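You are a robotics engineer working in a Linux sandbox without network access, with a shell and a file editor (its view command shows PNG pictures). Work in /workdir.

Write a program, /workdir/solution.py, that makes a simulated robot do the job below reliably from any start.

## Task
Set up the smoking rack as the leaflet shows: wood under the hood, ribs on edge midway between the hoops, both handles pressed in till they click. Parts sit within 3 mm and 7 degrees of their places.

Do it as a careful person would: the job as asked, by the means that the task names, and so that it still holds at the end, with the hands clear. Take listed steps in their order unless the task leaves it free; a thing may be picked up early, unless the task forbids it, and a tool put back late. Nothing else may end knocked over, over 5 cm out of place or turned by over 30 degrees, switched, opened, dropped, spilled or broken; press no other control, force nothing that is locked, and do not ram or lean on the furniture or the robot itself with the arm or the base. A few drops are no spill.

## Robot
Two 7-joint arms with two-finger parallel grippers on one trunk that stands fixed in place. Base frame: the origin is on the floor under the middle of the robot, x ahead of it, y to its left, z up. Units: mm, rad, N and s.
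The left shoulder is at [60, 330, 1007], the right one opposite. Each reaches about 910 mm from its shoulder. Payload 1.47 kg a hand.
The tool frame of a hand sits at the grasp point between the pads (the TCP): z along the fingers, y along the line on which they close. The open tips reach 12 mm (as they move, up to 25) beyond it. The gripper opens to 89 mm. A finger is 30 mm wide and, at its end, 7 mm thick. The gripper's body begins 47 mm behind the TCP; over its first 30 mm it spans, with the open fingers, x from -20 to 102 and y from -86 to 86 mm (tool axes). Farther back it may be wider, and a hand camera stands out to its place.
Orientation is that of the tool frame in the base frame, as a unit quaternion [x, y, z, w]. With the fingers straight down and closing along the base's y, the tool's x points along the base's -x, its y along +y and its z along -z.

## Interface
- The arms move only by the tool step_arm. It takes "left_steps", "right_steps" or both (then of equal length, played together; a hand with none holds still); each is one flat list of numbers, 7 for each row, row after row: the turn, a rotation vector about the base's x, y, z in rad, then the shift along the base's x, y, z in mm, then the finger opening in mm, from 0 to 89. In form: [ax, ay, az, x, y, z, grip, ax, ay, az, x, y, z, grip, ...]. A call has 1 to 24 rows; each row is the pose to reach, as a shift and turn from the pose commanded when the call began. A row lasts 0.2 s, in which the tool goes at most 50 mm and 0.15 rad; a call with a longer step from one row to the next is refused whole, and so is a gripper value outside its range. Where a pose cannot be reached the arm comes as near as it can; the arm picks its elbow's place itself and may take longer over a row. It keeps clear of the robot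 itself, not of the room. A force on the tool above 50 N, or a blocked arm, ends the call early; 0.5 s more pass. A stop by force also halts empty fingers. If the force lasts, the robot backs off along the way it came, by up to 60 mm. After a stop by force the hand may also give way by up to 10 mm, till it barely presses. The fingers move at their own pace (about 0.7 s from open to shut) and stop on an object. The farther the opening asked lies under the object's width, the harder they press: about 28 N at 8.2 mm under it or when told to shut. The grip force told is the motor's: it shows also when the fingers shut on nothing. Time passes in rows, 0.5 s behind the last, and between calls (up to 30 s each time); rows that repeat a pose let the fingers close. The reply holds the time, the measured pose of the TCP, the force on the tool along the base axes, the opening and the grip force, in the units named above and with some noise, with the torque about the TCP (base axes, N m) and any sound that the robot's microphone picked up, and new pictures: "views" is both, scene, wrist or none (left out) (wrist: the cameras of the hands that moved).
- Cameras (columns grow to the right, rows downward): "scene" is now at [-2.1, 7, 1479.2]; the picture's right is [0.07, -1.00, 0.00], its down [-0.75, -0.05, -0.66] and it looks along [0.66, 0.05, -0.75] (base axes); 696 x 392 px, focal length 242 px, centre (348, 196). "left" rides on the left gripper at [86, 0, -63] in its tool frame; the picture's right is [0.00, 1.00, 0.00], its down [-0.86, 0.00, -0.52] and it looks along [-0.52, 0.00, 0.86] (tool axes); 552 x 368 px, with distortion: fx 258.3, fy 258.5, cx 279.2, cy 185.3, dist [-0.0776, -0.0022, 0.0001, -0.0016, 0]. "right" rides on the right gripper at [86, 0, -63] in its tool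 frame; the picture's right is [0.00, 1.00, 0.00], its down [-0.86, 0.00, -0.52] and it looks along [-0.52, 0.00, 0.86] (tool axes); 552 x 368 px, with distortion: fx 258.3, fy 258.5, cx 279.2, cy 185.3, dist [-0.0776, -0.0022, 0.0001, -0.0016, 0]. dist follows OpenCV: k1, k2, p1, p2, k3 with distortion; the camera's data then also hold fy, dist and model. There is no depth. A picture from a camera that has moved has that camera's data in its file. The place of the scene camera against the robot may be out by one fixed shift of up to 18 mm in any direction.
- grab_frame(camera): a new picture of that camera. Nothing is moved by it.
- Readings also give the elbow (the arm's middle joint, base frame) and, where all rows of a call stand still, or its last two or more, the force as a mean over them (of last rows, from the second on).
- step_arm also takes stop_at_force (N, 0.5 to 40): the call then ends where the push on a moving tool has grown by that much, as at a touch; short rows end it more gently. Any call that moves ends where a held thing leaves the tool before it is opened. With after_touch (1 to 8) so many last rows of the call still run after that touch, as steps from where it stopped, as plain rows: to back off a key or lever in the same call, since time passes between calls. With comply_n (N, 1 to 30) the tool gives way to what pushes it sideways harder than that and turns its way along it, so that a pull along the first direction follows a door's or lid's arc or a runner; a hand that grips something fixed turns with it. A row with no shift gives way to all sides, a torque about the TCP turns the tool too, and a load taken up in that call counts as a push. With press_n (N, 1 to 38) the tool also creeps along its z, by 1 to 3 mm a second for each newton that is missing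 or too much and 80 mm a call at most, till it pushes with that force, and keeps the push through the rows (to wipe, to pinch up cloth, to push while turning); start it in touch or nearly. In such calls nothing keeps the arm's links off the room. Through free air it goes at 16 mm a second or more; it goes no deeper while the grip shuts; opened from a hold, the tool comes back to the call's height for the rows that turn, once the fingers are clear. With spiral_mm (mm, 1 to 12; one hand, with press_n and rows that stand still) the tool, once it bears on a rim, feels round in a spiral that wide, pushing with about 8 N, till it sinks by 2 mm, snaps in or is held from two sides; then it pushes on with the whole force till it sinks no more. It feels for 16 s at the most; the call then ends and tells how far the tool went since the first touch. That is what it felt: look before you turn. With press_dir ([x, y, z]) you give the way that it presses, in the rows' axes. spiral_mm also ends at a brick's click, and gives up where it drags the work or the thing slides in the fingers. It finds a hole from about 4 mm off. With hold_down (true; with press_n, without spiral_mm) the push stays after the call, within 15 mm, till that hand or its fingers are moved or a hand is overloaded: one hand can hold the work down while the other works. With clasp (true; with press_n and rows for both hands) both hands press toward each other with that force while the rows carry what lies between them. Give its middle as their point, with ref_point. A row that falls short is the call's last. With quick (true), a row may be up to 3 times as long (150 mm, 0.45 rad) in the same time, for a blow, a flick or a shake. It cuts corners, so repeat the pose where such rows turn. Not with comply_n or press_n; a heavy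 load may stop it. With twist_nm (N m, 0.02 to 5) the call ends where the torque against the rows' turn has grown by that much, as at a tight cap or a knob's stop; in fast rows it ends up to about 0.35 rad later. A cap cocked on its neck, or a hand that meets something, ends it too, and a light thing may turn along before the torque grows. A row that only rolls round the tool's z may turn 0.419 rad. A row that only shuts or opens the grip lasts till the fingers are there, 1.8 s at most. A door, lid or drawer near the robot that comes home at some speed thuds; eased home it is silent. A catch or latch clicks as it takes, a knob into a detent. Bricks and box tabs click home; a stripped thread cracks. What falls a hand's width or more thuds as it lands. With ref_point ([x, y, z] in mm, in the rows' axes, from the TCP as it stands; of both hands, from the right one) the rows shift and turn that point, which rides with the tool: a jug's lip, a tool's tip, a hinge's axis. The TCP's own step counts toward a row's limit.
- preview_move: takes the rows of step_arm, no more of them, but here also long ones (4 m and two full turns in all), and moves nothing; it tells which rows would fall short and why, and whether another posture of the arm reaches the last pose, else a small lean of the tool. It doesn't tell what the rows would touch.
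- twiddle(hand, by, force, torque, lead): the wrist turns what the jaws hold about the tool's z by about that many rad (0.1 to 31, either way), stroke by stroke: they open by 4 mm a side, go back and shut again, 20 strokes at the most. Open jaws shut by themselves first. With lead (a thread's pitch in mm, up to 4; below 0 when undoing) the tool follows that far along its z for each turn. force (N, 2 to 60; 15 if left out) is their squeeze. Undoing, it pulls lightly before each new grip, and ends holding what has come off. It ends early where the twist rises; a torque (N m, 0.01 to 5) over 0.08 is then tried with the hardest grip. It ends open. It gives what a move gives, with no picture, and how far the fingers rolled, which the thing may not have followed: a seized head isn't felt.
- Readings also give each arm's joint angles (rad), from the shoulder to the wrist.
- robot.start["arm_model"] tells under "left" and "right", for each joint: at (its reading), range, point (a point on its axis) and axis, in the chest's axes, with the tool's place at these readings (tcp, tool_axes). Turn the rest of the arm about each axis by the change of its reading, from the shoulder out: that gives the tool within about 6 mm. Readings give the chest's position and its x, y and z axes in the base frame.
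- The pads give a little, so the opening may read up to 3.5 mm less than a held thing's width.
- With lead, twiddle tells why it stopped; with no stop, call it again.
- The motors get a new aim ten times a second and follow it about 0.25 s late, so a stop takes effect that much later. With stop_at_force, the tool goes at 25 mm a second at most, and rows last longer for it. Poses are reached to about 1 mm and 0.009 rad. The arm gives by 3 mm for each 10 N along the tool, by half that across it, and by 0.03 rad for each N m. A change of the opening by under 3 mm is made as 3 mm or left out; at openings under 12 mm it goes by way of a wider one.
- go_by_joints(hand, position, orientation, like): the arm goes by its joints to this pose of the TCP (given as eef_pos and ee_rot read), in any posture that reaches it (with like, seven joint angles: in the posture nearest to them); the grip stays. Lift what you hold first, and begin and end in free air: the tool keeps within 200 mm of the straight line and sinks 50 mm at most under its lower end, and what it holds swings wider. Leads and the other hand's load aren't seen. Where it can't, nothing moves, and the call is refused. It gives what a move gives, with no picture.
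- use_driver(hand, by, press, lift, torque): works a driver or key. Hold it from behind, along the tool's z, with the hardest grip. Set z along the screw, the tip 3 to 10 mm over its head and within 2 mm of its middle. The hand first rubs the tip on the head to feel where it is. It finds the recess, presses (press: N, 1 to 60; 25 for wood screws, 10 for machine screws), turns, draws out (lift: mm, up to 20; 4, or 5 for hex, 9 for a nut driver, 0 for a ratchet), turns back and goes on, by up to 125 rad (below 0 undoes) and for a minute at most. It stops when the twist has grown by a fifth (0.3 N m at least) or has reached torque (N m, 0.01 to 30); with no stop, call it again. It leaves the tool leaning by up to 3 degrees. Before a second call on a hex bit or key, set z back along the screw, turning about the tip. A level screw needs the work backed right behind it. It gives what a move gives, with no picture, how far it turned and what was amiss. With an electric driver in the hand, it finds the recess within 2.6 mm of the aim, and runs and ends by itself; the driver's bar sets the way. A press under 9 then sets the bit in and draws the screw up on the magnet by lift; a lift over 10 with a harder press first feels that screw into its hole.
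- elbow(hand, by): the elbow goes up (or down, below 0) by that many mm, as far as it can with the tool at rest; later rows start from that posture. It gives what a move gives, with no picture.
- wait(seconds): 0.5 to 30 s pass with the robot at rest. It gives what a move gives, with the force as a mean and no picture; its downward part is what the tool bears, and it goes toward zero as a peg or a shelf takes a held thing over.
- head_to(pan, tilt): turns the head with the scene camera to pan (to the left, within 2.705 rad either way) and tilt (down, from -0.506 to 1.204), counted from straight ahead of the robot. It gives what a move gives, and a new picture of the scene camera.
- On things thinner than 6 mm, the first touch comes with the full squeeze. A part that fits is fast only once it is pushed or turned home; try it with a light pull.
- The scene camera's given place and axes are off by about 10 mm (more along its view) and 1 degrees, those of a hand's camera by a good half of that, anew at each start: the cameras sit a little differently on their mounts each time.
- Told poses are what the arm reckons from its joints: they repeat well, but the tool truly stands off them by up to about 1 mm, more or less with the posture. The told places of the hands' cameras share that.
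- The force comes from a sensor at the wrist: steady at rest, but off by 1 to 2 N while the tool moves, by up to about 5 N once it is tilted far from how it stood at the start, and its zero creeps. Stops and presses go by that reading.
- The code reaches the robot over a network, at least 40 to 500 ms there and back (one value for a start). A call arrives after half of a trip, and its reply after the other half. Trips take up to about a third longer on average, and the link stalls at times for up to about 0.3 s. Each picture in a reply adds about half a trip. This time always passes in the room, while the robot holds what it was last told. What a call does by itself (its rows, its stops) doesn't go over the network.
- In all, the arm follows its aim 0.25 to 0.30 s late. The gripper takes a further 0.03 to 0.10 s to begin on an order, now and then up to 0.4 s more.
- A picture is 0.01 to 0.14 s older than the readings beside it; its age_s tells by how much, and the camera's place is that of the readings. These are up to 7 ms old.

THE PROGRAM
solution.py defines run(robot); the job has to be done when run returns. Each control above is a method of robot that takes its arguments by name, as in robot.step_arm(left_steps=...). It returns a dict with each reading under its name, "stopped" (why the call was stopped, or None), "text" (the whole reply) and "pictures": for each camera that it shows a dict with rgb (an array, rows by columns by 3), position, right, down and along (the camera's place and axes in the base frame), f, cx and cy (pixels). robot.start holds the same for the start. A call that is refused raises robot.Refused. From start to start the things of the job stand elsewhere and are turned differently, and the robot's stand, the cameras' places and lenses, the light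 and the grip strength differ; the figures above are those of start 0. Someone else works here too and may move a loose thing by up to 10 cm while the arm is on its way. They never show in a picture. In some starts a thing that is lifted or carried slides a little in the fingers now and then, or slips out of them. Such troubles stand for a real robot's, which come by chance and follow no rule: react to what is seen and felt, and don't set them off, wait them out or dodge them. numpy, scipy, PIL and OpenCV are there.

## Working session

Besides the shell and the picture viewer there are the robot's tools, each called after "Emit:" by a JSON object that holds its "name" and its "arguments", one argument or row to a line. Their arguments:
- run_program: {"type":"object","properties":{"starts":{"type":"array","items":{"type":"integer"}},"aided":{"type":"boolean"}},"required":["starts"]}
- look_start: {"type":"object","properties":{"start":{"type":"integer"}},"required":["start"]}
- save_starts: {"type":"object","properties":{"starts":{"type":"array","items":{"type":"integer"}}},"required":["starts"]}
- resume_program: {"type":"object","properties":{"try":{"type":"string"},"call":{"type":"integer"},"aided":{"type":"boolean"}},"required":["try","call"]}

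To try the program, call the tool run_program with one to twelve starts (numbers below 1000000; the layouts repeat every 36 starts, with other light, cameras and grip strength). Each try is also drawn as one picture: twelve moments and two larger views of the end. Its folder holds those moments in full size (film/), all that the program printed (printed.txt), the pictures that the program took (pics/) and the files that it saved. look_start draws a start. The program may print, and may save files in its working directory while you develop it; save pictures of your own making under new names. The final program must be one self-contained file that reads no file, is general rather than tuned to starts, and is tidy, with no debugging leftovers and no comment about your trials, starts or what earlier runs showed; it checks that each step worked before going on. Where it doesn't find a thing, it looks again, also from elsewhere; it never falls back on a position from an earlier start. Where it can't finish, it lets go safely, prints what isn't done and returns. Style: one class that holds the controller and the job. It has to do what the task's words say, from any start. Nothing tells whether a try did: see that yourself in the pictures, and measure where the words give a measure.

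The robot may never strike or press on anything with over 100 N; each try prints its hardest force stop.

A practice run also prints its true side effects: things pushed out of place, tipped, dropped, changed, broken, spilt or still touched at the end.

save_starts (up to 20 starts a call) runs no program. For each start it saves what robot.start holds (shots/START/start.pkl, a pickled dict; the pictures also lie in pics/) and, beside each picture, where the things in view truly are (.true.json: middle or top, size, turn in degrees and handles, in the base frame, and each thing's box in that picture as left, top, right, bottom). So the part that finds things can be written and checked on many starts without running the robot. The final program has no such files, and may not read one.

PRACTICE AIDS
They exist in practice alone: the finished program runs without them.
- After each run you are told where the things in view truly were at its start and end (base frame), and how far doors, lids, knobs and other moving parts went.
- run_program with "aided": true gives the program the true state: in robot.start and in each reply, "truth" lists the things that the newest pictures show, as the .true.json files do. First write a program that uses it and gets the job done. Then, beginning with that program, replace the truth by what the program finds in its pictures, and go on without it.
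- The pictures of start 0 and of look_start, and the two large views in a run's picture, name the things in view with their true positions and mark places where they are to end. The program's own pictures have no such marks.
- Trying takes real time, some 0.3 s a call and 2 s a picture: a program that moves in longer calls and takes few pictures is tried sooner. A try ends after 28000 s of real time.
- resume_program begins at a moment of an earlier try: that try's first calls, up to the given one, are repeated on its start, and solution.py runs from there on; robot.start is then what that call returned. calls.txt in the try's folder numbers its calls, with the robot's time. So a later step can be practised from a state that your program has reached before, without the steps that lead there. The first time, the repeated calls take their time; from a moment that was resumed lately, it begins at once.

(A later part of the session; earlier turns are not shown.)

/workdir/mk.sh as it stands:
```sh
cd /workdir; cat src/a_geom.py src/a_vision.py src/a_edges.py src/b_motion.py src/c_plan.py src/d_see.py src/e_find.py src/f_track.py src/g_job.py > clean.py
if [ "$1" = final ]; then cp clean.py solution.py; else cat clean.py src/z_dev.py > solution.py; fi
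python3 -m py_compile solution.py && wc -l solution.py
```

```bash
cd /workdir; python3 rep.py 019_start36 019_start59 019_start63; python3 rep.py 019_start78 | head -40
```

```text
== 019_start36 END t 1309.8 calls 847 pics 183
   inhand[70] chunk [ 0.1 0.5 3.9 -0.1 0.1 -0. ] err [-0.5 -0.1 2.5] y-1 t0/90 nominal [-0.4 0.4 -1.5] y-1 t0/90 rel [ 0. 0.9 31.9]
   inhand[104] chunk [ 0.5 -1.1 4.6 0.2 0.4 0.1] err [ 0.9 -1.3 2.7] y0 t0/0 nominal [ 0.4 -0.1 -1.9] y0 t0/0 rel [ 0.1 -0.6 31.9]
   inhand[136] chunk [-0.5 0.3 0.2 -0. 0.4 0. ] err [-0.4 -0.1 -1.4] y0 t0/90 nominal [ 0.1 -0.4 -1.6] y0 t0/90 rel [-0.9 2.5 28.8]
   inhand[168] chunk [-2.7 -0.1 -2.5 0.1 -2.9 0. ] err [-1.3 -0.7 -2.4] y0 t3/90 nominal [ 1.4 -0.6 0.1] y0 t0/90 rel [-2.4 -0.2 24.9]
   locate[178] check chunk 0.56 1.2 0.97 [ 0.1 0.4 -0.8] y1 t0/90 [ 2.1 0.4 -1.4]
   !! chunk: it isn't in its place; looking again
   inhand[200] chunk [-1.7 -0.3 -2.1 0. -0.8 -0.1] err [-1.1 -0. -1.9] y0 t1/90 nominal [0.6 0.3 0.2] y0 t0/90 rel [-1.1 0.3 26.1]
   locate[210] check chunk 0.62 1.2 0.97 [ 0.2 0.4 -0.7] y1 t0/90 [ 2.1 0.6 -1.3]
   !! chunk: it isn't in its place; looking again
   inhand[232] chunk [-0.2 -0.8 3.4 0.1 -0.6 -0.1] err [ 0.5 -0.6 3.2] y-0 t0/90 nominal [ 0.7 0.2 -0.2] y0 t0/90 rel [ 0.1 -1.2 31.5]
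   inhand[270] chunk [ 1.8 -0.3 -0.7 0. -0.2 -0.2] err [-0.3 -0.9 -2.4] y38 t0/90 nominal [-1.9 -1.8 -1.6] y38 t0/90 rel [ 2.6 -0.2 26.6]
   inhand[300] chunk [-2.8 -0.2 -2.9 0. -3.2 -0.1] err [-2.3 -0. -3.5] y1 t3/90 nominal [ 0.4 0.2 -0.7] y1 t0/90 rel [-2.7 -0.6 24.7]
   locate[310] check chunk 0.58 1.2 0.97 [ 0.2 -0.5 -1.2] y-3 t0/90 [ 1.8 -0.4 -1.9]
   inhand[337] hood [-0.2 -0.3 0.5 0.1 0. -0. ] err [ 0.4 0.1 -0.6] y-0 t0/0 nominal [ 0.3 -0.2 -1.1] y-0 t0/0 rel [-0. -0.6 45.8]
   inhand[375] hoop [-2.6 -0.5 4.8 0.5 10.4 0. ] err [-3. -0.2 2.8] y-0 t11/1 nominal [-0.4 0.3 -1.9] y-0 t0/1 rel [-3. -0.5 41.3] sc 0.59
   inhand[382] hoop [-0.6 0.1 0. 0.8 2.1 0.5] err [-0.3 -0.7 -1.3] y1 t8/10 nominal [ 0.3 -0.8 -1.2] y0 t11/10 rel [ 2.8 0.5 23.3] sc 0.64
   inhand[389] hoop [-1. -0. 4. 1.4 0.1 0.2] err [-0.5 -1. 2. ] y-0 t2/2 nominal [ 0.7 -1. -1.9] y-0 t2/2 rel [ 2.7 0.4 21.8] sc 0.60
   inhand[433] hoop [ 0.6 -0.9 6.9 -0.8 -0. -0.1] err [-0. 0.4 6.1] y-0 t1/3 nominal [-0.6 1.3 -0.7] y-0 t0/3 rel [ 0.8 0.2 42.8] sc 0.60
   inhand[440] hoop [ 0.5 -0.3 1.3 0.3 2.3 -0.2] err [0.4 0.5 0.4] y-0 t2/2 nominal [-0.1 0.8 -0.9] y-0 t1/2 rel [ 0.4 0.2 15. ] sc 0.59
   inhand[447] hoop [ 0.4 -0.3 0.6 -0.7 2.3 -0.1] err [-0.1 -0.2 -0.9] y-0 t1/3 nominal [-0.4 0.2 -1.5] y-0 t3/3 rel [ 1.8 -0.6 17.8] sc 0.63
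   inhand[491] hoop [-0. 0.1 7. 0.9 -0.1 0.4] err [ 0.4 -0.8 5.7] y-0 t1/1 nominal [ 0.5 -0.9 -1.3] y-0 t0/1 rel [-0.9 0.2 43.4] sc 0.56
   inhand[498] hoop [-0.8 0.1 0.7 1.6 1.6 0.2] err [-0. -0.8 -0.6] y-0 t2/1 nominal [ 0.8 -0.9 -1.3] y-0 t1/1 rel [ 0.6 -0.1 14. ] sc 0.63
   inhand[506] hoop [-0.9 -0.3 -1.1 -0.8 -1.2 0.2] err [-0.2 -1.6 -3. ] y-0 t4/0 nominal [ 0.7 -1.2 -1.8] y-0 t3/0 rel [ 0.5 -1. -3.3] sc 0.61
   inhand[542] hoop [ 0.3 -0.2 1.7 -0.4 -0.3 0. ] err [-0.1 -0.8 -1.4] y-0 t1/0 nominal [-0.4 -0.6 -3. ] y-0 t0/0 rel [-0.4 -0.8 37.3] sc 0.65
   inhand[550] hoop [-0.4 -0.5 3.1 0.3 1.1 0.1] err [-0. -0.2 -0.1] y-0 t1/0 nominal [ 0.5 0.3 -3.2] y-1 t1/0 rel [-0.5 -0.1 -0.2] sc 0.57
   inhand[587] hoop [-1.2 -0.5 0.5 -0.5 -1.1 -0.1] err [-0.5 -0.1 -1.2] y-0 t1/1 nominal [ 0.7 0.4 -1.7] y-0 t0/1 rel [-1.8 -1.1 35.6] sc 0.61
   inhand[595] hoop [-0. 0.1 -1.9 0.7 -7.6 0. ] err [ 0.9 0.3 -4.4] y-0 t8/0 nominal [ 0.9 0.2 -2.4] y0 t1/0 rel [ 1.1 0.3 -4.7] sc 0.66
   locate[606] bring rib 0.40 2.0 0.54 [0.7 0.1 0.9] y-0 t0/0
   inhand[624] rib [-2.1 -0.2 -6.3 0.1 2. 0. ] err [ 1.9 -0.1 -2.3] y-0 t2/0 nominal [-0.2 -0.2 4. ] y-0 t0/0 rel [-2.1 0.9 58.3]
   inhand[655] rib [-0.2 -0.2 -0. 0. 0.5 -0.1] err [ 0. -0.4 0.3] y-0 t1/0 nominal [ 0.2 -0.2 0.3] y-0 t0/0 rel [-0.3 -0.4 64.9]
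   inhand[688] rib [-0.4 -0.1 0.4 -0. 0.9 -0.2] err [-0. -0.1 0.4] y0 t1/0 nominal [ 0.4 -0. 0. ] y1 t0/0 rel [-0.8 0.7 65.9]
   inhand[718] rib [ 0.6 -0.2 -0.9 0. 0.2 0.1] err [-0.4 0.1 0.5] y-0 t0/0 nominal [-0.9 0.3 1.4] y-1 t0/0 rel [-1.3 1.8 65. ]
   inhand[754] handle [-0.3 0.2 -1.3 0.5 -0.9 0.1] err [-0.5 -0.5 -1.8] y-0 t1/0 nominal [-0.2 -0.7 -0.5] y-1 t0/0 rel [-0.5 0.8 34.8] sc 0.53
   inhand[815] handle [-1. 0.3 -2.9 0.5 -1.1 0.3] err [-0.8 -0.5 -2. ] y1 t1/1 nominal [ 0.2 -0.8 0.9] y0 t0/1 rel [-1. -0.2 33.2] sc 0.55
== 019_start59 END t 1085.0 calls 741 pics 165
   still[59] chunk 0.38 [-0.1 0.1 -0. 0. 0.3 0.8]
   inhand[70] chunk [ 0.3 -0.5 0.9 0.1 0.8 -0. ] err [ 0.1 -0.4 -0.7] y-0 t1/1 nominal [-0.4 -0.7 -1.5] y-0 t0/1 rel [ 0.5 -0.5 28.6]
   inhand[102] chunk [-0.9 0. -1.7 0. -0.6 0.1] err [-1. 0.7 -1.1] y-44 t0/90 nominal [-0.3 0. 0.6] y-44 t0/90 rel [-1.5 -0.8 26.4]
   inhand[135] chunk [-0.8 0. -1.3 0. -1.1 0. ] err [ 1.3 -0.4 -2.1] y-1 t1/1 nominal [ 0.5 -0.4 -0.8] y-1 t0/1 rel [-1.5 -0. 26. ]
   inhand[170] chunk [ 1.8 -0.4 -1.4 0.1 -11.5 0. ] err [ 1.1 2.4 -2.9] y-0 t11/3 nominal [ 0.7 0.6 -1.5] y-0 t0/3 rel [ 2.3 -0.1 26.4]
   inhand[207] hood [ 0.1 -0.1 -1. -0. -0.3 -0.3] err [ 0.4 0.1 -1.6] y0 t0/0 nominal [ 0.4 0.1 -0.6] y0 t0/0 rel [-1.2 1. 43.7]
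   inhand[247] hoop [-0.2 -1.3 -0.5 -1.8 0.3 0.5] err [-1.2 -0.1 -1.1] y0 t2/2 nominal [-1. 1.2 -0.6] y0 t0/2 rel [-0.2 -0.8 34.3] sc 0.63
   inhand[255] hoop [-7.1 -1.9 -3.4 0. 5.9 -0.3] err [-7. -1.1 -4.4] y0 t5/1 nominal [ 0. 0.6 -0.7] y0 t3/1 rel [-6.5 -0.2 -4.9] sc 0.46
   refit[257] in_hand pan 0.75 0.4 [-2.9 -0.3 -0.1 -0.9] [-0.3 -0.3 0.3] y-0 t0/0
   inhand[258] hoop [-0.9 -0.1 -1.2 0.8 0.8 0. ] err [-0.9 1.4 -1.3] y0 t3/1 nominal [-0. 1.5 -0.1] y-0 t2/1 rel [ 3.3 1.6 20.2] sc 0.62
   inhand[266] hoop [-0.3 -1.3 -4.1 2.1 -1.9 0.4] err [ 0.3 -1.5 -4.9] y-0 t4/1 nominal [ 0.5 -0.1 -0.8] y-1 t2/1 rel [ 0.8 -0.5 -5.3] sc 0.51
   inhand[304] hoop [-0.3 -0.1 -0.7 0.4 -0.9 -0. ] err [-0.9 0.2 -1.6] y-0 t1/1 nominal [-0.5 0.3 -0.9] y-0 t0/1 rel [-0. -0.3 35.9] sc 0.62
   inhand[312] hoop [ 0.4 0.8 -3.7 -2.5 -4. 0.4] err [-0.2 1.6 -4.8] y1 t5/2 nominal [-0.6 0.8 -1. ] y0 t0/2 rel [ 0.4 2.1 -5.2] sc 0.66
   inhand[354] hoop [-0.4 0.5 -1.2 -0.1 -1.4 -0.3] err [-1.2 0.9 -0.8] y-1 t1/0 nominal [-0.8 0.5 0.4] y-0 t0/0 rel [-1.3 0.4 33.8] sc 0.59
   inhand[362] hoop [-0.6 -0.2 -4.1 4.4 5.4 0. ] err [-0.7 -0.8 -4.1] y0 t7/2 nominal [-0.1 -0.6 -0. ] y0 t0/2 rel [-0.8 -1.2 -4.4] sc 0.67
   inhand[399] hoop [ 0.3 -0.6 -1.2 -1.3 0.5 -0.6] err [-0.1 0.5 -0.8] y-1 t2/2 nominal [-0.4 1.2 0.3] y-0 t0/2 rel [-0.6 -0.7 34. ] sc 0.55
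   inhand[407] hoop [-1.9 0.1 -4.7 0.2 4.4 -0.4] err [-1.6 -0.5 -5.7] y0 t3/3 nominal [ 0.2 -0.7 -0.9] y0 t2/3 rel [-0.9 -1.1 -5.9] sc 0.60
   locate[414] check hoop 0.52 1.8 1.00 [-0.3 0.2 3.3] y-0 t2/2
   inhand[446] hoop [0.2 0.5 0.4 1.9 0.9 0.4] err [-0.5 -0.5 0.3] y0 t2/1 nominal [-0.7 -1. -0.1] y-0 t0/1 rel [ 0.8 0.1 37.1] sc 0.53
   inhand[454] hoop [-0.1 -1.3 2.2 10.8 -5.2 -0.4] err [-0.5 -2. 1.4] y-1 t11/1 nominal [-0.4 -0.9 -0.8] y-0 t3/1 rel [-0.1 -1.8 1.2] sc 0.69
   locate[460] check hoop 0.44 1.6 1.00 [-0.5 -0.3 -0.8] y0 t3/2
   inhand[481] rib [-0.3 -0.1 -0.5 0.1 0. -0.1] err [0.6 0.1 0. ] y-0 t0/0 nominal [ 0.4 -0. 0.6] y-0 t0/0 rel [-0.1 0.1 64.9]
   inhand[510] rib [ 0.2 0.1 0.4 -0.1 -0.2 -0.1] err [-0.3 0.2 -0.1] y-0 t0/0 nominal [-0.5 0. -0.5] y-0 t0/0 rel [ 0.1 -0.7 64.6]
   inhand[538] rib [-0.5 -0.1 -1. -0. 1.1 -0.1] err [-1.1 -0.5 -0.9] y-0 t1/0 nominal [-0.6 -0.5 0.1] y0 t0/0 rel [-0.1 0.8 63.9]
   inhand[568] rib [-1.6 -0.1 -1.4 0.1 1.8 -0. ] err [-1.5 0.3 -1.4] y-0 t1/1 nominal [ 0.1 0.4 -0. ] y-0 t0/1 rel [-1.2 -0.2 63.4]
   inhand[606] handle [ 0. -0.4 -0.2 -0.1 -0.4 -0.2] err [ 0.1 -0.2 -0. ] y-0 t0/0 nominal [0.1 0.2 0.2] y-0 t0/0 rel [-0.2 -0.6 36. ] sc 0.54
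   inhand[646] handle [-0.7 -0. -1.2 1. -0.6 0.3] err [-0.8 0.6 -1.4] y0 t1/1 nominal [-0.1 0.6 -0.2] y-0 t0/1 rel [-1.4 -1.3 34.3] sc 0.59
   inhand[654] handle [-1.3 0.1 4.1 0.9 -0.3 0.3] err [-1.4 -0.1 3.3] y0 t1/1 nominal [-0.1 -0.3 -0.8] y-0 t1/1 rel [-0.9 -0. 5. ] sc 0.52
   inhand[707] handle [ 0.4 -0.1 0.3 -0.2 -0.5 0. ] err - far nominal - far rel [ 0.5 -1.1 36.1] sc 0.53
== 019_start63 END t 1347.6 calls 736 pics 165
   inhand[71] chunk [-0.1 -0.5 -4.9 0.1 -7.6 -0. ] err [ 1. -0.8 -4.1] y0 t8/0 nominal [ 0.9 -1.4 0.8] y0 t0/0 rel [ 0.3 -1.5 23. ]
   inhand[103] chunk [ 0.6 -1.2 0. 0.2 0.4 -0.2] err [-1.7 -0.4 -0.6] y1 t1/1 nominal [-2.3 0.7 -0.7] y1 t0/1 rel [ 0.5 -1.4 27.9]
   still[125] chunk 0.32 [ 0.4 -0. -0.1 0. 0.1 0.4]
   inhand[134] chunk [-0.3 -0.8 -4.3 0.1 4.9 -0. ] err [-0.6 -1.6 -3.5] y0 t5/2 nominal [-1.4 -1.3 0.8] y0 t0/2 rel [-0.4 -1.4 23.1]
   locate[142] check chunk 0.67 1.2 0.97 [-0.2 -0.5 -0.4] y-0 t0/0 [ 1.8 0.4 -1.6]
   still[158] chunk 0.23 [ 0.4 1.1 -0.1 0. 0. -0.5] ALARM
   !! chunk: it isn't where it was seen; looking again
   still[174] chunk 0.31 [ 0.6 -0.2 -0.1 -0. -0. -0.7]
   inhand[181] chunk [-0.6 0.4 0.1 0. 2.1 0.1] err [ 0.2 -1.4 -0.1] y-1 t3/3 nominal [ 0.6 -0.8 -0.2] y-1 t0/3 rel [-0.7 -0.4 27.4]
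   inhand[219] hood [-0.8 0.1 -2.4 -0.1 -0.8 -0.2] err [-0.8 0.2 -1.3] y0 t1/1 nominal [-0.1 0.2 1.1] y0 t0/1 rel [-0.7 0.5 43.8]
   inhand[258] hoop [ 1. -0.3 -2.6 0.2 -0.8 -0.4] err [-0.9 -0.1 -3.7] y-1 t0/1 nominal [-1.9 0.2 -1.1] y-0 t0/1 rel [ 0.5 -1.2 33.5] sc 0.55
   inhand[266] hoop [ 0.6 -0.3 -0.8 -0.8 -0.1 -0.2] err [-1.2 2. -2.3] y-1 t1/2 nominal [-1.9 2.3 -1.6] y-0 t0/2 rel [ 0.1 1.8 -3. ] sc 0.65
   inhand[307] hoop [ 0.5 -0.1 0.4 -0.4 -0.6 -0.2] err [-0.4 -0.1 -1.1] y0 t1/1 nominal [-0.9 0. -1.5] y0 t0/1 rel [ 0.2 -0.2 36.1] sc 0.63
   inhand[313] hoop [-0.6 -0.1 -4.8 1.6 1.2 -0.7] err [-1.2 0.4 -6.1] y-0 t2/0 nominal [-0.6 0.4 -1.3] y0 t0/0 rel [-0.4 0.6 -7. ] sc 0.59
   inhand[350] hoop [ 0.7 0.5 -3.6 0.8 -0.6 -0.2] err [-1.2 1.7 -3.3] y0 t1/1 nominal [-1.9 1.2 0.3] y0 t0/1 rel [ 0.8 0.1 32.1] sc 0.61
   inhand[358] hoop [-1. 1.1 -2.2 -3.6 -1.1 0.2] err [-1.7 1.6 -2.5] y-0 t4/0 nominal [-0.8 0.5 -0.3] y-1 t1/0 rel [-0.6 0.8 -3.1] sc 0.56
   inhand[397] hoop [ 0.7 -0.3 -0.9 -0.1 -0.2 -0.2] err [ 0.2 0.3 -2.3] y0 t0/0 nominal [-0.5 0.6 -1.4] y0 t0/0 rel [-0.8 -0.3 35.5] sc 0.65
   inhand[405] hoop [-0.8 -1.2 -4.3 -0.1 3.6 0.7] err [-1.2 -1.6 -5.7] y1 t3/2 nominal [-0.4 -0.3 -1.4] y0 t1/2 rel [-0.9 -2.3 -6. ] sc 0.63
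   inhand[438] hoop [ 0.4 0.9 -0.9 -2.8 1.2 0.2] err [ 0.4 0.5 -2.1] y0 t3/0 nominal [ 0. -0.3 -1.1] y0 t0/0 rel [ 0.6 1. 34.7] sc 0.56
   inhand[445] hoop [ 0.6 -1.5 1.5 6.8 -6.9 -0.2] err [ 0.6 -1.7 -0.4] y-1 t13/3 nominal [ 0.1 -0.1 -1.8] y-0 t3/3 rel [ 0.8 -2.2 -0.7] sc 0.56
   inhand[474] rib [ 0.1 -0.5 0.4 0.2 0.2 -0. ] err [-0.7 0.3 1. ] y0 t0/0 nominal [-0.8 0.8 0.6] y0 t0/0 rel [ 1.1 -1.5 64.4]
   inhand[501] rib [-0.5 -0.5 -0.2 0.2 1.4 0.1] err [-2.2 0.2 -0.6] y0 t1/0 nominal [-1.7 0.7 -0.3] y0 t0/0 rel [-0.5 -0.6 64.7]
   inhand[534] rib [-0.5 -0.6 -1.9 0.1 1.1 -0. ] err [-2.2 0.1 -0.6] y-1 t1/1 nominal [-1.8 0.7 1.3] y-1 t0/1 rel [-1.3 -0.8 63.8]
   inhand[565] rib [-1.1 -0.6 0.4 0.2 1.2 -0.1] err [-1.8 -0.1 -0.3] y0 t1/0 nominal [-0.8 0.5 -0.7] y0 t0/0 rel [-1.4 -2.1 63.9]
   inhand[599] handle [-0.8 -0.6 -2.1 -0.3 0.3 -0.2] err [-0.8 -1. -1.9] y-0 t1/0 nominal [ 0.1 -0.4 0.2] y-0 t0/0 rel [-1.6 -1.5 35. ] sc 0.50
   inhand[640] handle [-1. -0.3 -0.3 0.2 -1.3 0.1] err [-1.6 0.2 0.2] y0 t1/0 nominal [-0.6 0.5 0.6] y0 t0/0 rel [-0.6 -1.1 35.3] sc 0.48
   inhand[702] handle [ 0.6 -0.4 -0.1 -0.3 -0.6 -0.2] err [-0.6 0.2 0. ] y-0 t1/1 nominal [-1.2 0.6 0.1] y0 t0/1 rel [ 0.4 -1.4 35.7] sc 0.50
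== 019_start78 END t 1676.2 calls 1154 pics 420
   inhand[70] chunk [-1.5 -0.1 -2.3 0.1 -1.5 0. ] err [-0.7 -0.5 -3.1] y-1 t2/0 nominal [ 0.8 -0.5 -0.8] y-1 t0/0 rel [-2.6 1.1 25. ]
   inhand[102] chunk [-0.9 -0.2 -1.1 0.1 1.7 0.1] err [ 0.9 0.2 -2.1] y0 t2/0 nominal [ 0. -0. -1.] y-0 t0/0 rel [-0.8 -0.7 27.2]
   locate[112] check chunk 0.80 1.2 0.97 [ 0.1 -0.2 -1. ] y1 t0/0 [-1.9 -0.1 -1.7]
   inhand[134] chunk [-0.6 0.2 -1.2 0.1 -0. 0.1] err [ 0.3 0.6 -2. ] y14 t0/90 nominal [ 0.2 -0. -0.8] y14 t0/90 rel [-0.3 1.4 26. ]
   inhand[167] chunk [-0.9 0. -2. -0.1 -3.2 -0.1] err [-0.6 2. -3.6] y0 t3/3 nominal [-0.6 1.1 -1.6] y0 t0/3 rel [-0.5 0.2 25.6]
   locate[177] check chunk 0.83 1.2 0.97 [ 0.6 0.1 -0.7] y-1 t0/0 [-2. -0.1 -1.3]
   inhand[205] hood [ 0.4 0.5 -0.7 -0. 0.3 -0. ] err [-0. -0.3 -0.5] y-1 t0/0 nominal [0.4 0.2 0.2] y-1 t0/0 rel [ 0.3 0. 44.8]
   inhand[246] hoop [ 0.2 -2.7 -1.2 1.9 0.8 0.7] err [-0.6 -2.4 -2.1] y1 t2/0 nominal [-0.7 0.4 -0.9] y0 t0/0 rel [ 0.3 -4.1 35.6] sc 0.56
   inhand[254] hoop [-0.4 -1.6 2.5 4.6 -0.1 0.1] err [-0.8 -0.7 1.1] y0 t4/5 nominal [-0.3 0.8 -1.4] y0 t3/5 rel [-0.5 1. 0.5] sc 0.50
   locate[261] check hoop 0.41 1.7 1.00 [-0.1 -2.3 0.3] y0 t1/5 [-0.2 0.5 -0.2]
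   inhand[292] hoop [ 0. 0.1 -0.5 -0.7 1. -0. ] err [-0.9 0.3 -0.3] y0 t1/1 nominal [-0.9 0.2 0.1] y0 t0/1 rel [-0.2 -0.9 33.9] sc 0.51
   locate[307] check hoop 0.45 1.6 1.00 [-0.1 -2.6 -1.9] y0 t2/5
   inhand[336] hoop [ 0. 0.2 -0.9 0.1 -1.9 0.3] err [ 0.2 0.8 -1. ] y0 t2/0 nominal [ 0.1 0.6 -0.1] y0 t0/0 rel [-0.4 1.2 35.4] sc 0.57
   inhand[344] hoop [ 1. -0. -2.4 -1.2 -6. 0.1] err [ 0.4 0.6 -2.2] y0 t4/1 nominal [-0.5 0.6 0.3] y-0 t2/1 rel [ 0.6 0.3 -2.5] sc 0.61
   [376] move travel None stopped in row 4 (left hand): the held thing left the tool; the commanded pose is now the measured one
   !! hoop: the arm was stopped on its way; looking again
   claim[381] hoop 0s [None]
   claim[385] hoop 0s [None]
   claim[396] hoop 0s [None]
   claim[407] hoop 0s [None]
   claim[418] hoop 0s [None]
   claim[429] hoop 0s ['- far']
   [440] SURPRISE bring.inspect.look hoop [615. 29. 752.] tilt 74 by 90 target hoop
   locate[440] bring hoop 0.31 1.7 1.00 - far BAD
   claim[440] hoop 0s [None]
   !! hoop: it has been moved; looking again
   claim[448] hoop 0s [None]
   claim[452] hoop 0s [None]
   claim[463] hoop 0s [None]
   claim[474] hoop 0s [None]
   claim[485] hoop 0s [None]
   claim[496] hoop 0s ['- far']
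   locate[507] bring hoop 0.29 1.7 1.00 - far BAD
   claim[507] hoop 0s [None]
   !! hoop: it has been moved; looking again
   claim[515] hoop 0s [None]
   claim[519] hoop 0s [None]
   claim[530] hoop 0s [None]
   claim[541] hoop 0s [None]
```

```bash
cd /workdir; for s in 36 59 63 78; do echo == $s; grep -E "inhand.*(hoop|handle)" runs/019_start$s/notes.txt | tr -s ' ' | cut -c1-170; done
```

```text
== 36
 inhand[375] hoop [-2.6 -0.5 4.8 0.5 10.4 0. ] err [-3. -0.2 2.8] y-0 t11/1 nominal [-0.4 0.3 -1.9] y-0 t0/1 rel [-3. -0.5 41.3] sc 0.59
 inhand[382] hoop [-0.6 0.1 0. 0.8 2.1 0.5] err [-0.3 -0.7 -1.3] y1 t8/10 nominal [ 0.3 -0.8 -1.2] y0 t11/10 rel [ 2.8 0.5 23.3] sc 0.64
 inhand[389] hoop [-1. -0. 4. 1.4 0.1 0.2] err [-0.5 -1. 2. ] y-0 t2/2 nominal [ 0.7 -1. -1.9] y-0 t2/2 rel [ 2.7 0.4 21.8] sc 0.60
 inhand[397] hoop [-0.4 -0.1 0.2 0.5 -0.3 0.1] err [-0.6 -0.1 -1.7] y0 t1/2 nominal [-0.2 0.1 -1.9] y0 t2/2 rel [-0.2 0.5 -2.2] sc 0.66
 inhand[433] hoop [ 0.6 -0.9 6.9 -0.8 -0. -0.1] err [-0. 0.4 6.1] y-0 t1/3 nominal [-0.6 1.3 -0.7] y-0 t0/3 rel [ 0.8 0.2 42.8] sc 0.60
 inhand[440] hoop [ 0.5 -0.3 1.3 0.3 2.3 -0.2] err [0.4 0.5 0.4] y-0 t2/2 nominal [-0.1 0.8 -0.9] y-0 t1/2 rel [ 0.4 0.2 15. ] sc 0.59
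 inhand[447] hoop [ 0.4 -0.3 0.6 -0.7 2.3 -0.1] err [-0.1 -0.2 -0.9] y-0 t1/3 nominal [-0.4 0.2 -1.5] y-0 t3/3 rel [ 1.8 -0.6 17.8] sc 0.63
 inhand[455] hoop [-0.5 -0.1 0.8 0.8 2.5 0.3] err [-0.3 -0.1 -1.1] y0 t1/1 nominal [ 0.2 0. -1.9] y0 t3/1 rel [-0.1 -0.3 -1.5] sc 0.69
 inhand[491] hoop [-0. 0.1 7. 0.9 -0.1 0.4] err [ 0.4 -0.8 5.7] y-0 t1/1 nominal [ 0.5 -0.9 -1.3] y-0 t0/1 rel [-0.9 0.2 43.4] sc 0.56
 inhand[498] hoop [-0.8 0.1 0.7 1.6 1.6 0.2] err [-0. -0.8 -0.6] y-0 t2/1 nominal [ 0.8 -0.9 -1.3] y-0 t1/1 rel [ 0.6 -0.1 14. ] sc 0.63
 inhand[506] hoop [-0.9 -0.3 -1.1 -0.8 -1.2 0.2] err [-0.2 -1.6 -3. ] y-0 t4/0 nominal [ 0.7 -1.2 -1.8] y-0 t3/0 rel [ 0.5 -1. -3.3] sc 0.61
 inhand[542] hoop [ 0.3 -0.2 1.7 -0.4 -0.3 0. ] err [-0.1 -0.8 -1.4] y-0 t1/0 nominal [-0.4 -0.6 -3. ] y-0 t0/0 rel [-0.4 -0.8 37.3] sc 0.65
 inhand[550] hoop [-0.4 -0.5 3.1 0.3 1.1 0.1] err [-0. -0.2 -0.1] y-0 t1/0 nominal [ 0.5 0.3 -3.2] y-1 t1/0 rel [-0.5 -0.1 -0.2] sc 0.57
 inhand[587] hoop [-1.2 -0.5 0.5 -0.5 -1.1 -0.1] err [-0.5 -0.1 -1.2] y-0 t1/1 nominal [ 0.7 0.4 -1.7] y-0 t0/1 rel [-1.8 -1.1 35.6] sc 0.61
 inhand[595] hoop [-0. 0.1 -1.9 0.7 -7.6 0. ] err [ 0.9 0.3 -4.4] y-0 t8/0 nominal [ 0.9 0.2 -2.4] y0 t1/0 rel [ 1.1 0.3 -4.7] sc 0.66
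 inhand[754] handle [-0.3 0.2 -1.3 0.5 -0.9 0.1] err [-0.5 -0.5 -1.8] y-0 t1/0 nominal [-0.2 -0.7 -0.5] y-1 t0/0 rel [-0.5 0.8 34.8] sc 0.53
 inhand[762] handle [-0.3 0.1 -0.6 0.4 -0.3 0.2] err [-0.8 -0.5 -0.6] y0 t1/1 nominal [-0.5 -0.6 -0. ] y-0 t1/1 rel [ 0.3 -0.4 0.9] sc 0.51
 inhand[815] handle [-1. 0.3 -2.9 0.5 -1.1 0.3] err [-0.8 -0.5 -2. ] y1 t1/1 nominal [ 0.2 -0.8 0.9] y0 t0/1 rel [-1. -0.2 33.2] sc 0.55
 inhand[823] handle [-0.3 0.3 -1. 1.3 -1.9 0. ] err [-0.7 0.7 -0.7] y-0 t2/0 nominal [-0.4 0.4 0.3] y-1 t1/0 rel [0.1 0.9 1.5] sc 0.61
== 59
 inhand[247] hoop [-0.2 -1.3 -0.5 -1.8 0.3 0.5] err [-1.2 -0.1 -1.1] y0 t2/2 nominal [-1. 1.2 -0.6] y0 t0/2 rel [-0.2 -0.8 34.3] sc 0.63
 inhand[255] hoop [-7.1 -1.9 -3.4 0. 5.9 -0.3] err [-7. -1.1 -4.4] y0 t5/1 nominal [ 0. 0.6 -0.7] y0 t3/1 rel [-6.5 -0.2 -4.9] sc 0.46
 inhand[258] hoop [-0.9 -0.1 -1.2 0.8 0.8 0. ] err [-0.9 1.4 -1.3] y0 t3/1 nominal [-0. 1.5 -0.1] y-0 t2/1 rel [ 3.3 1.6 20.2] sc 0.62
 inhand[266] hoop [-0.3 -1.3 -4.1 2.1 -1.9 0.4] err [ 0.3 -1.5 -4.9] y-0 t4/1 nominal [ 0.5 -0.1 -0.8] y-1 t2/1 rel [ 0.8 -0.5 -5.3] sc 0.51
 inhand[304] hoop [-0.3 -0.1 -0.7 0.4 -0.9 -0. ] err [-0.9 0.2 -1.6] y-0 t1/1 nominal [-0.5 0.3 -0.9] y-0 t0/1 rel [-0. -0.3 35.9] sc 0.62
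 inhand[312] hoop [ 0.4 0.8 -3.7 -2.5 -4. 0.4] err [-0.2 1.6 -4.8] y1 t5/2 nominal [-0.6 0.8 -1. ] y0 t0/2 rel [ 0.4 2.1 -5.2] sc 0.66
 inhand[354] hoop [-0.4 0.5 -1.2 -0.1 -1.4 -0.3] err [-1.2 0.9 -0.8] y-1 t1/0 nominal [-0.8 0.5 0.4] y-0 t0/0 rel [-1.3 0.4 33.8] sc 0.59
 inhand[362] hoop [-0.6 -0.2 -4.1 4.4 5.4 0. ] err [-0.7 -0.8 -4.1] y0 t7/2 nominal [-0.1 -0.6 -0. ] y0 t0/2 rel [-0.8 -1.2 -4.4] sc 0.67
 inhand[399] hoop [ 0.3 -0.6 -1.2 -1.3 0.5 -0.6] err [-0.1 0.5 -0.8] y-1 t2/2 nominal [-0.4 1.2 0.3] y-0 t0/2 rel [-0.6 -0.7 34. ] sc 0.55
 inhand[407] hoop [-1.9 0.1 -4.7 0.2 4.4 -0.4] err [-1.6 -0.5 -5.7] y0 t3/3 nominal [ 0.2 -0.7 -0.9] y0 t2/3 rel [-0.9 -1.1 -5.9] sc 0.60
 inhand[446] hoop [0.2 0.5 0.4 1.9 0.9 0.4] err [-0.5 -0.5 0.3] y0 t2/1 nominal [-0.7 -1. -0.1] y-0 t0/1 rel [ 0.8 0.1 37.1] sc 0.53
 inhand[454] hoop [-0.1 -1.3 2.2 10.8 -5.2 -0.4] err [-0.5 -2. 1.4] y-1 t11/1 nominal [-0.4 -0.9 -0.8] y-0 t3/1 rel [-0.1 -1.8 1.2] sc 0.69
 inhand[606] handle [ 0. -0.4 -0.2 -0.1 -0.4 -0.2] err [ 0.1 -0.2 -0. ] y-0 t0/0 nominal [0.1 0.2 0.2] y-0 t0/0 rel [-0.2 -0.6 36. ] sc 0.54
 inhand[614] handle [ 0.1 -0.2 -0.6 -0. -2.1 -0.1] err [ 0.1 -0.6 -0.6] y-0 t2/1 nominal [ 0.1 -0.5 -0. ] y-0 t0/1 rel [-0.4 -0.2 0.3] sc 0.55
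 inhand[646] handle [-0.7 -0. -1.2 1. -0.6 0.3] err [-0.8 0.6 -1.4] y0 t1/1 nominal [-0.1 0.6 -0.2] y-0 t0/1 rel [-1.4 -1.3 34.3] sc 0.59
 inhand[654] handle [-1.3 0.1 4.1 0.9 -0.3 0.3] err [-1.4 -0.1 3.3] y0 t1/1 nominal [-0.1 -0.3 -0.8] y-0 t1/1 rel [-0.9 -0. 5. ] sc 0.52
 inhand[707] handle [ 0.4 -0.1 0.3 -0.2 -0.5 0. ] err - far nominal - far rel [ 0.5 -1.1 36.1] sc 0.53
 inhand[715] handle [ 0. 0.2 -0.8 0.6 -1.4 -0. ] err - far nominal - far rel [-0.3 -0.5 -0.1] sc 0.58
== 63
 inhand[258] hoop [ 1. -0.3 -2.6 0.2 -0.8 -0.4] err [-0.9 -0.1 -3.7] y-1 t0/1 nominal [-1.9 0.2 -1.1] y-0 t0/1 rel [ 0.5 -1.2 33.5] sc 0.55
 inhand[266] hoop [ 0.6 -0.3 -0.8 -0.8 -0.1 -0.2] err [-1.2 2. -2.3] y-1 t1/2 nominal [-1.9 2.3 -1.6] y-0 t0/2 rel [ 0.1 1.8 -3. ] sc 0.65
 inhand[307] hoop [ 0.5 -0.1 0.4 -0.4 -0.6 -0.2] err [-0.4 -0.1 -1.1] y0 t1/1 nominal [-0.9 0. -1.5] y0 t0/1 rel [ 0.2 -0.2 36.1] sc 0.63
 inhand[313] hoop [-0.6 -0.1 -4.8 1.6 1.2 -0.7] err [-1.2 0.4 -6.1] y-0 t2/0 nominal [-0.6 0.4 -1.3] y0 t0/0 rel [-0.4 0.6 -7. ] sc 0.59
 inhand[350] hoop [ 0.7 0.5 -3.6 0.8 -0.6 -0.2] err [-1.2 1.7 -3.3] y0 t1/1 nominal [-1.9 1.2 0.3] y0 t0/1 rel [ 0.8 0.1 32.1] sc 0.61
 inhand[358] hoop [-1. 1.1 -2.2 -3.6 -1.1 0.2] err [-1.7 1.6 -2.5] y-0 t4/0 nominal [-0.8 0.5 -0.3] y-1 t1/0 rel [-0.6 0.8 -3.1] sc 0.56
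 inhand[397] hoop [ 0.7 -0.3 -0.9 -0.1 -0.2 -0.2] err [ 0.2 0.3 -2.3] y0 t0/0 nominal [-0.5 0.6 -1.4] y0 t0/0 rel [-0.8 -0.3 35.5] sc 0.65
 inhand[405] hoop [-0.8 -1.2 -4.3 -0.1 3.6 0.7] err [-1.2 -1.6 -5.7] y1 t3/2 nominal [-0.4 -0.3 -1.4] y0 t1/2 rel [-0.9 -2.3 -6. ] sc 0.63
 inhand[438] hoop [ 0.4 0.9 -0.9 -2.8 1.2 0.2] err [ 0.4 0.5 -2.1] y0 t3/0 nominal [ 0. -0.3 -1.1] y0 t0/0 rel [ 0.6 1. 34.7] sc 0.56
 inhand[445] hoop [ 0.6 -1.5 1.5 6.8 -6.9 -0.2] err [ 0.6 -1.7 -0.4] y-1 t13/3 nominal [ 0.1 -0.1 -1.8] y-0 t3/3 rel [ 0.8 -2.2 -0.7] sc 0.56
 inhand[599] handle [-0.8 -0.6 -2.1 -0.3 0.3 -0.2] err [-0.8 -1. -1.9] y-0 t1/0 nominal [ 0.1 -0.4 0.2] y-0 t0/0 rel [-1.6 -1.5 35. ] sc 0.50
 inhand[607] handle [-1.2 0.6 -0.9 1.3 -0.3 -0.1] err [-0.8 0.4 -1.3] y0 t2/0 nominal [ 0.4 -0.2 -0.4] y0 t1/0 rel [-0.4 0.7 -0.5] sc 0.50
 inhand[640] handle [-1. -0.3 -0.3 0.2 -1.3 0.1] err [-1.6 0.2 0.2] y0 t1/0 nominal [-0.6 0.5 0.6] y0 t0/0 rel [-0.6 -1.1 35.3] sc 0.48
 inhand[648] handle [-0.9 -0.1 -0.7 0.7 -1.7 0. ] err [-1.7 0.4 -0.2] y0 t1/1 nominal [-0.8 0.5 0.5] y0 t1/1 rel [ 0.4 0.1 -0.2] sc 0.50
 inhand[702] handle [ 0.6 -0.4 -0.1 -0.3 -0.6 -0.2] err [-0.6 0.2 0. ] y-0 t1/1 nominal [-1.2 0.6 0.1] y0 t0/1 rel [ 0.4 -1.4 35.7] sc 0.50
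 inhand[710] handle [-0.5 0.2 -0.1 0.9 -0.7 -0. ] err [-1.6 0.2 0.1] y0 t2/1 nominal [-1. -0.1 0.2] y0 t1/1 rel [-0.3 0.6 0.9] sc 0.50
== 78
 inhand[246] hoop [ 0.2 -2.7 -1.2 1.9 0.8 0.7] err [-0.6 -2.4 -2.1] y1 t2/0 nominal [-0.7 0.4 -0.9] y0 t0/0 rel [ 0.3 -4.1 35.6] sc 0.56
 inhand[254] hoop [-0.4 -1.6 2.5 4.6 -0.1 0.1] err [-0.8 -0.7 1.1] y0 t4/5 nominal [-0.3 0.8 -1.4] y0 t3/5 rel [-0.5 1. 0.5] sc 0.50
 inhand[292] hoop [ 0. 0.1 -0.5 -0.7 1. -0. ] err [-0.9 0.3 -0.3] y0 t1/1 nominal [-0.9 0.2 0.1] y0 t0/1 rel [-0.2 -0.9 33.9] sc 0.51
 inhand[300] hoop [-0.1 0.8 -0.9 1.9 1.9 0.6] err [ 0.1 1.1 -1.6] y0 t3/0 nominal [ 0.2 0.3 -0.7] y-1 t2/0 rel [-0.1 1. -2.3] sc 0.60
 inhand[336] hoop [ 0. 0.2 -0.9 0.1 -1.9 0.3] err [ 0.2 0.8 -1. ] y0 t2/0 nominal [ 0.1 0.6 -0.1] y0 t0/0 rel [-0.4 1.2 35.4] sc 0.57
 inhand[344] hoop [ 1. -0. -2.4 -1.2 -6. 0.1] err [ 0.4 0.6 -2.2] y0 t4/1 nominal [-0.5 0.6 0.3] y-0 t2/1 rel [ 0.6 0.3 -2.5] sc 0.61
```

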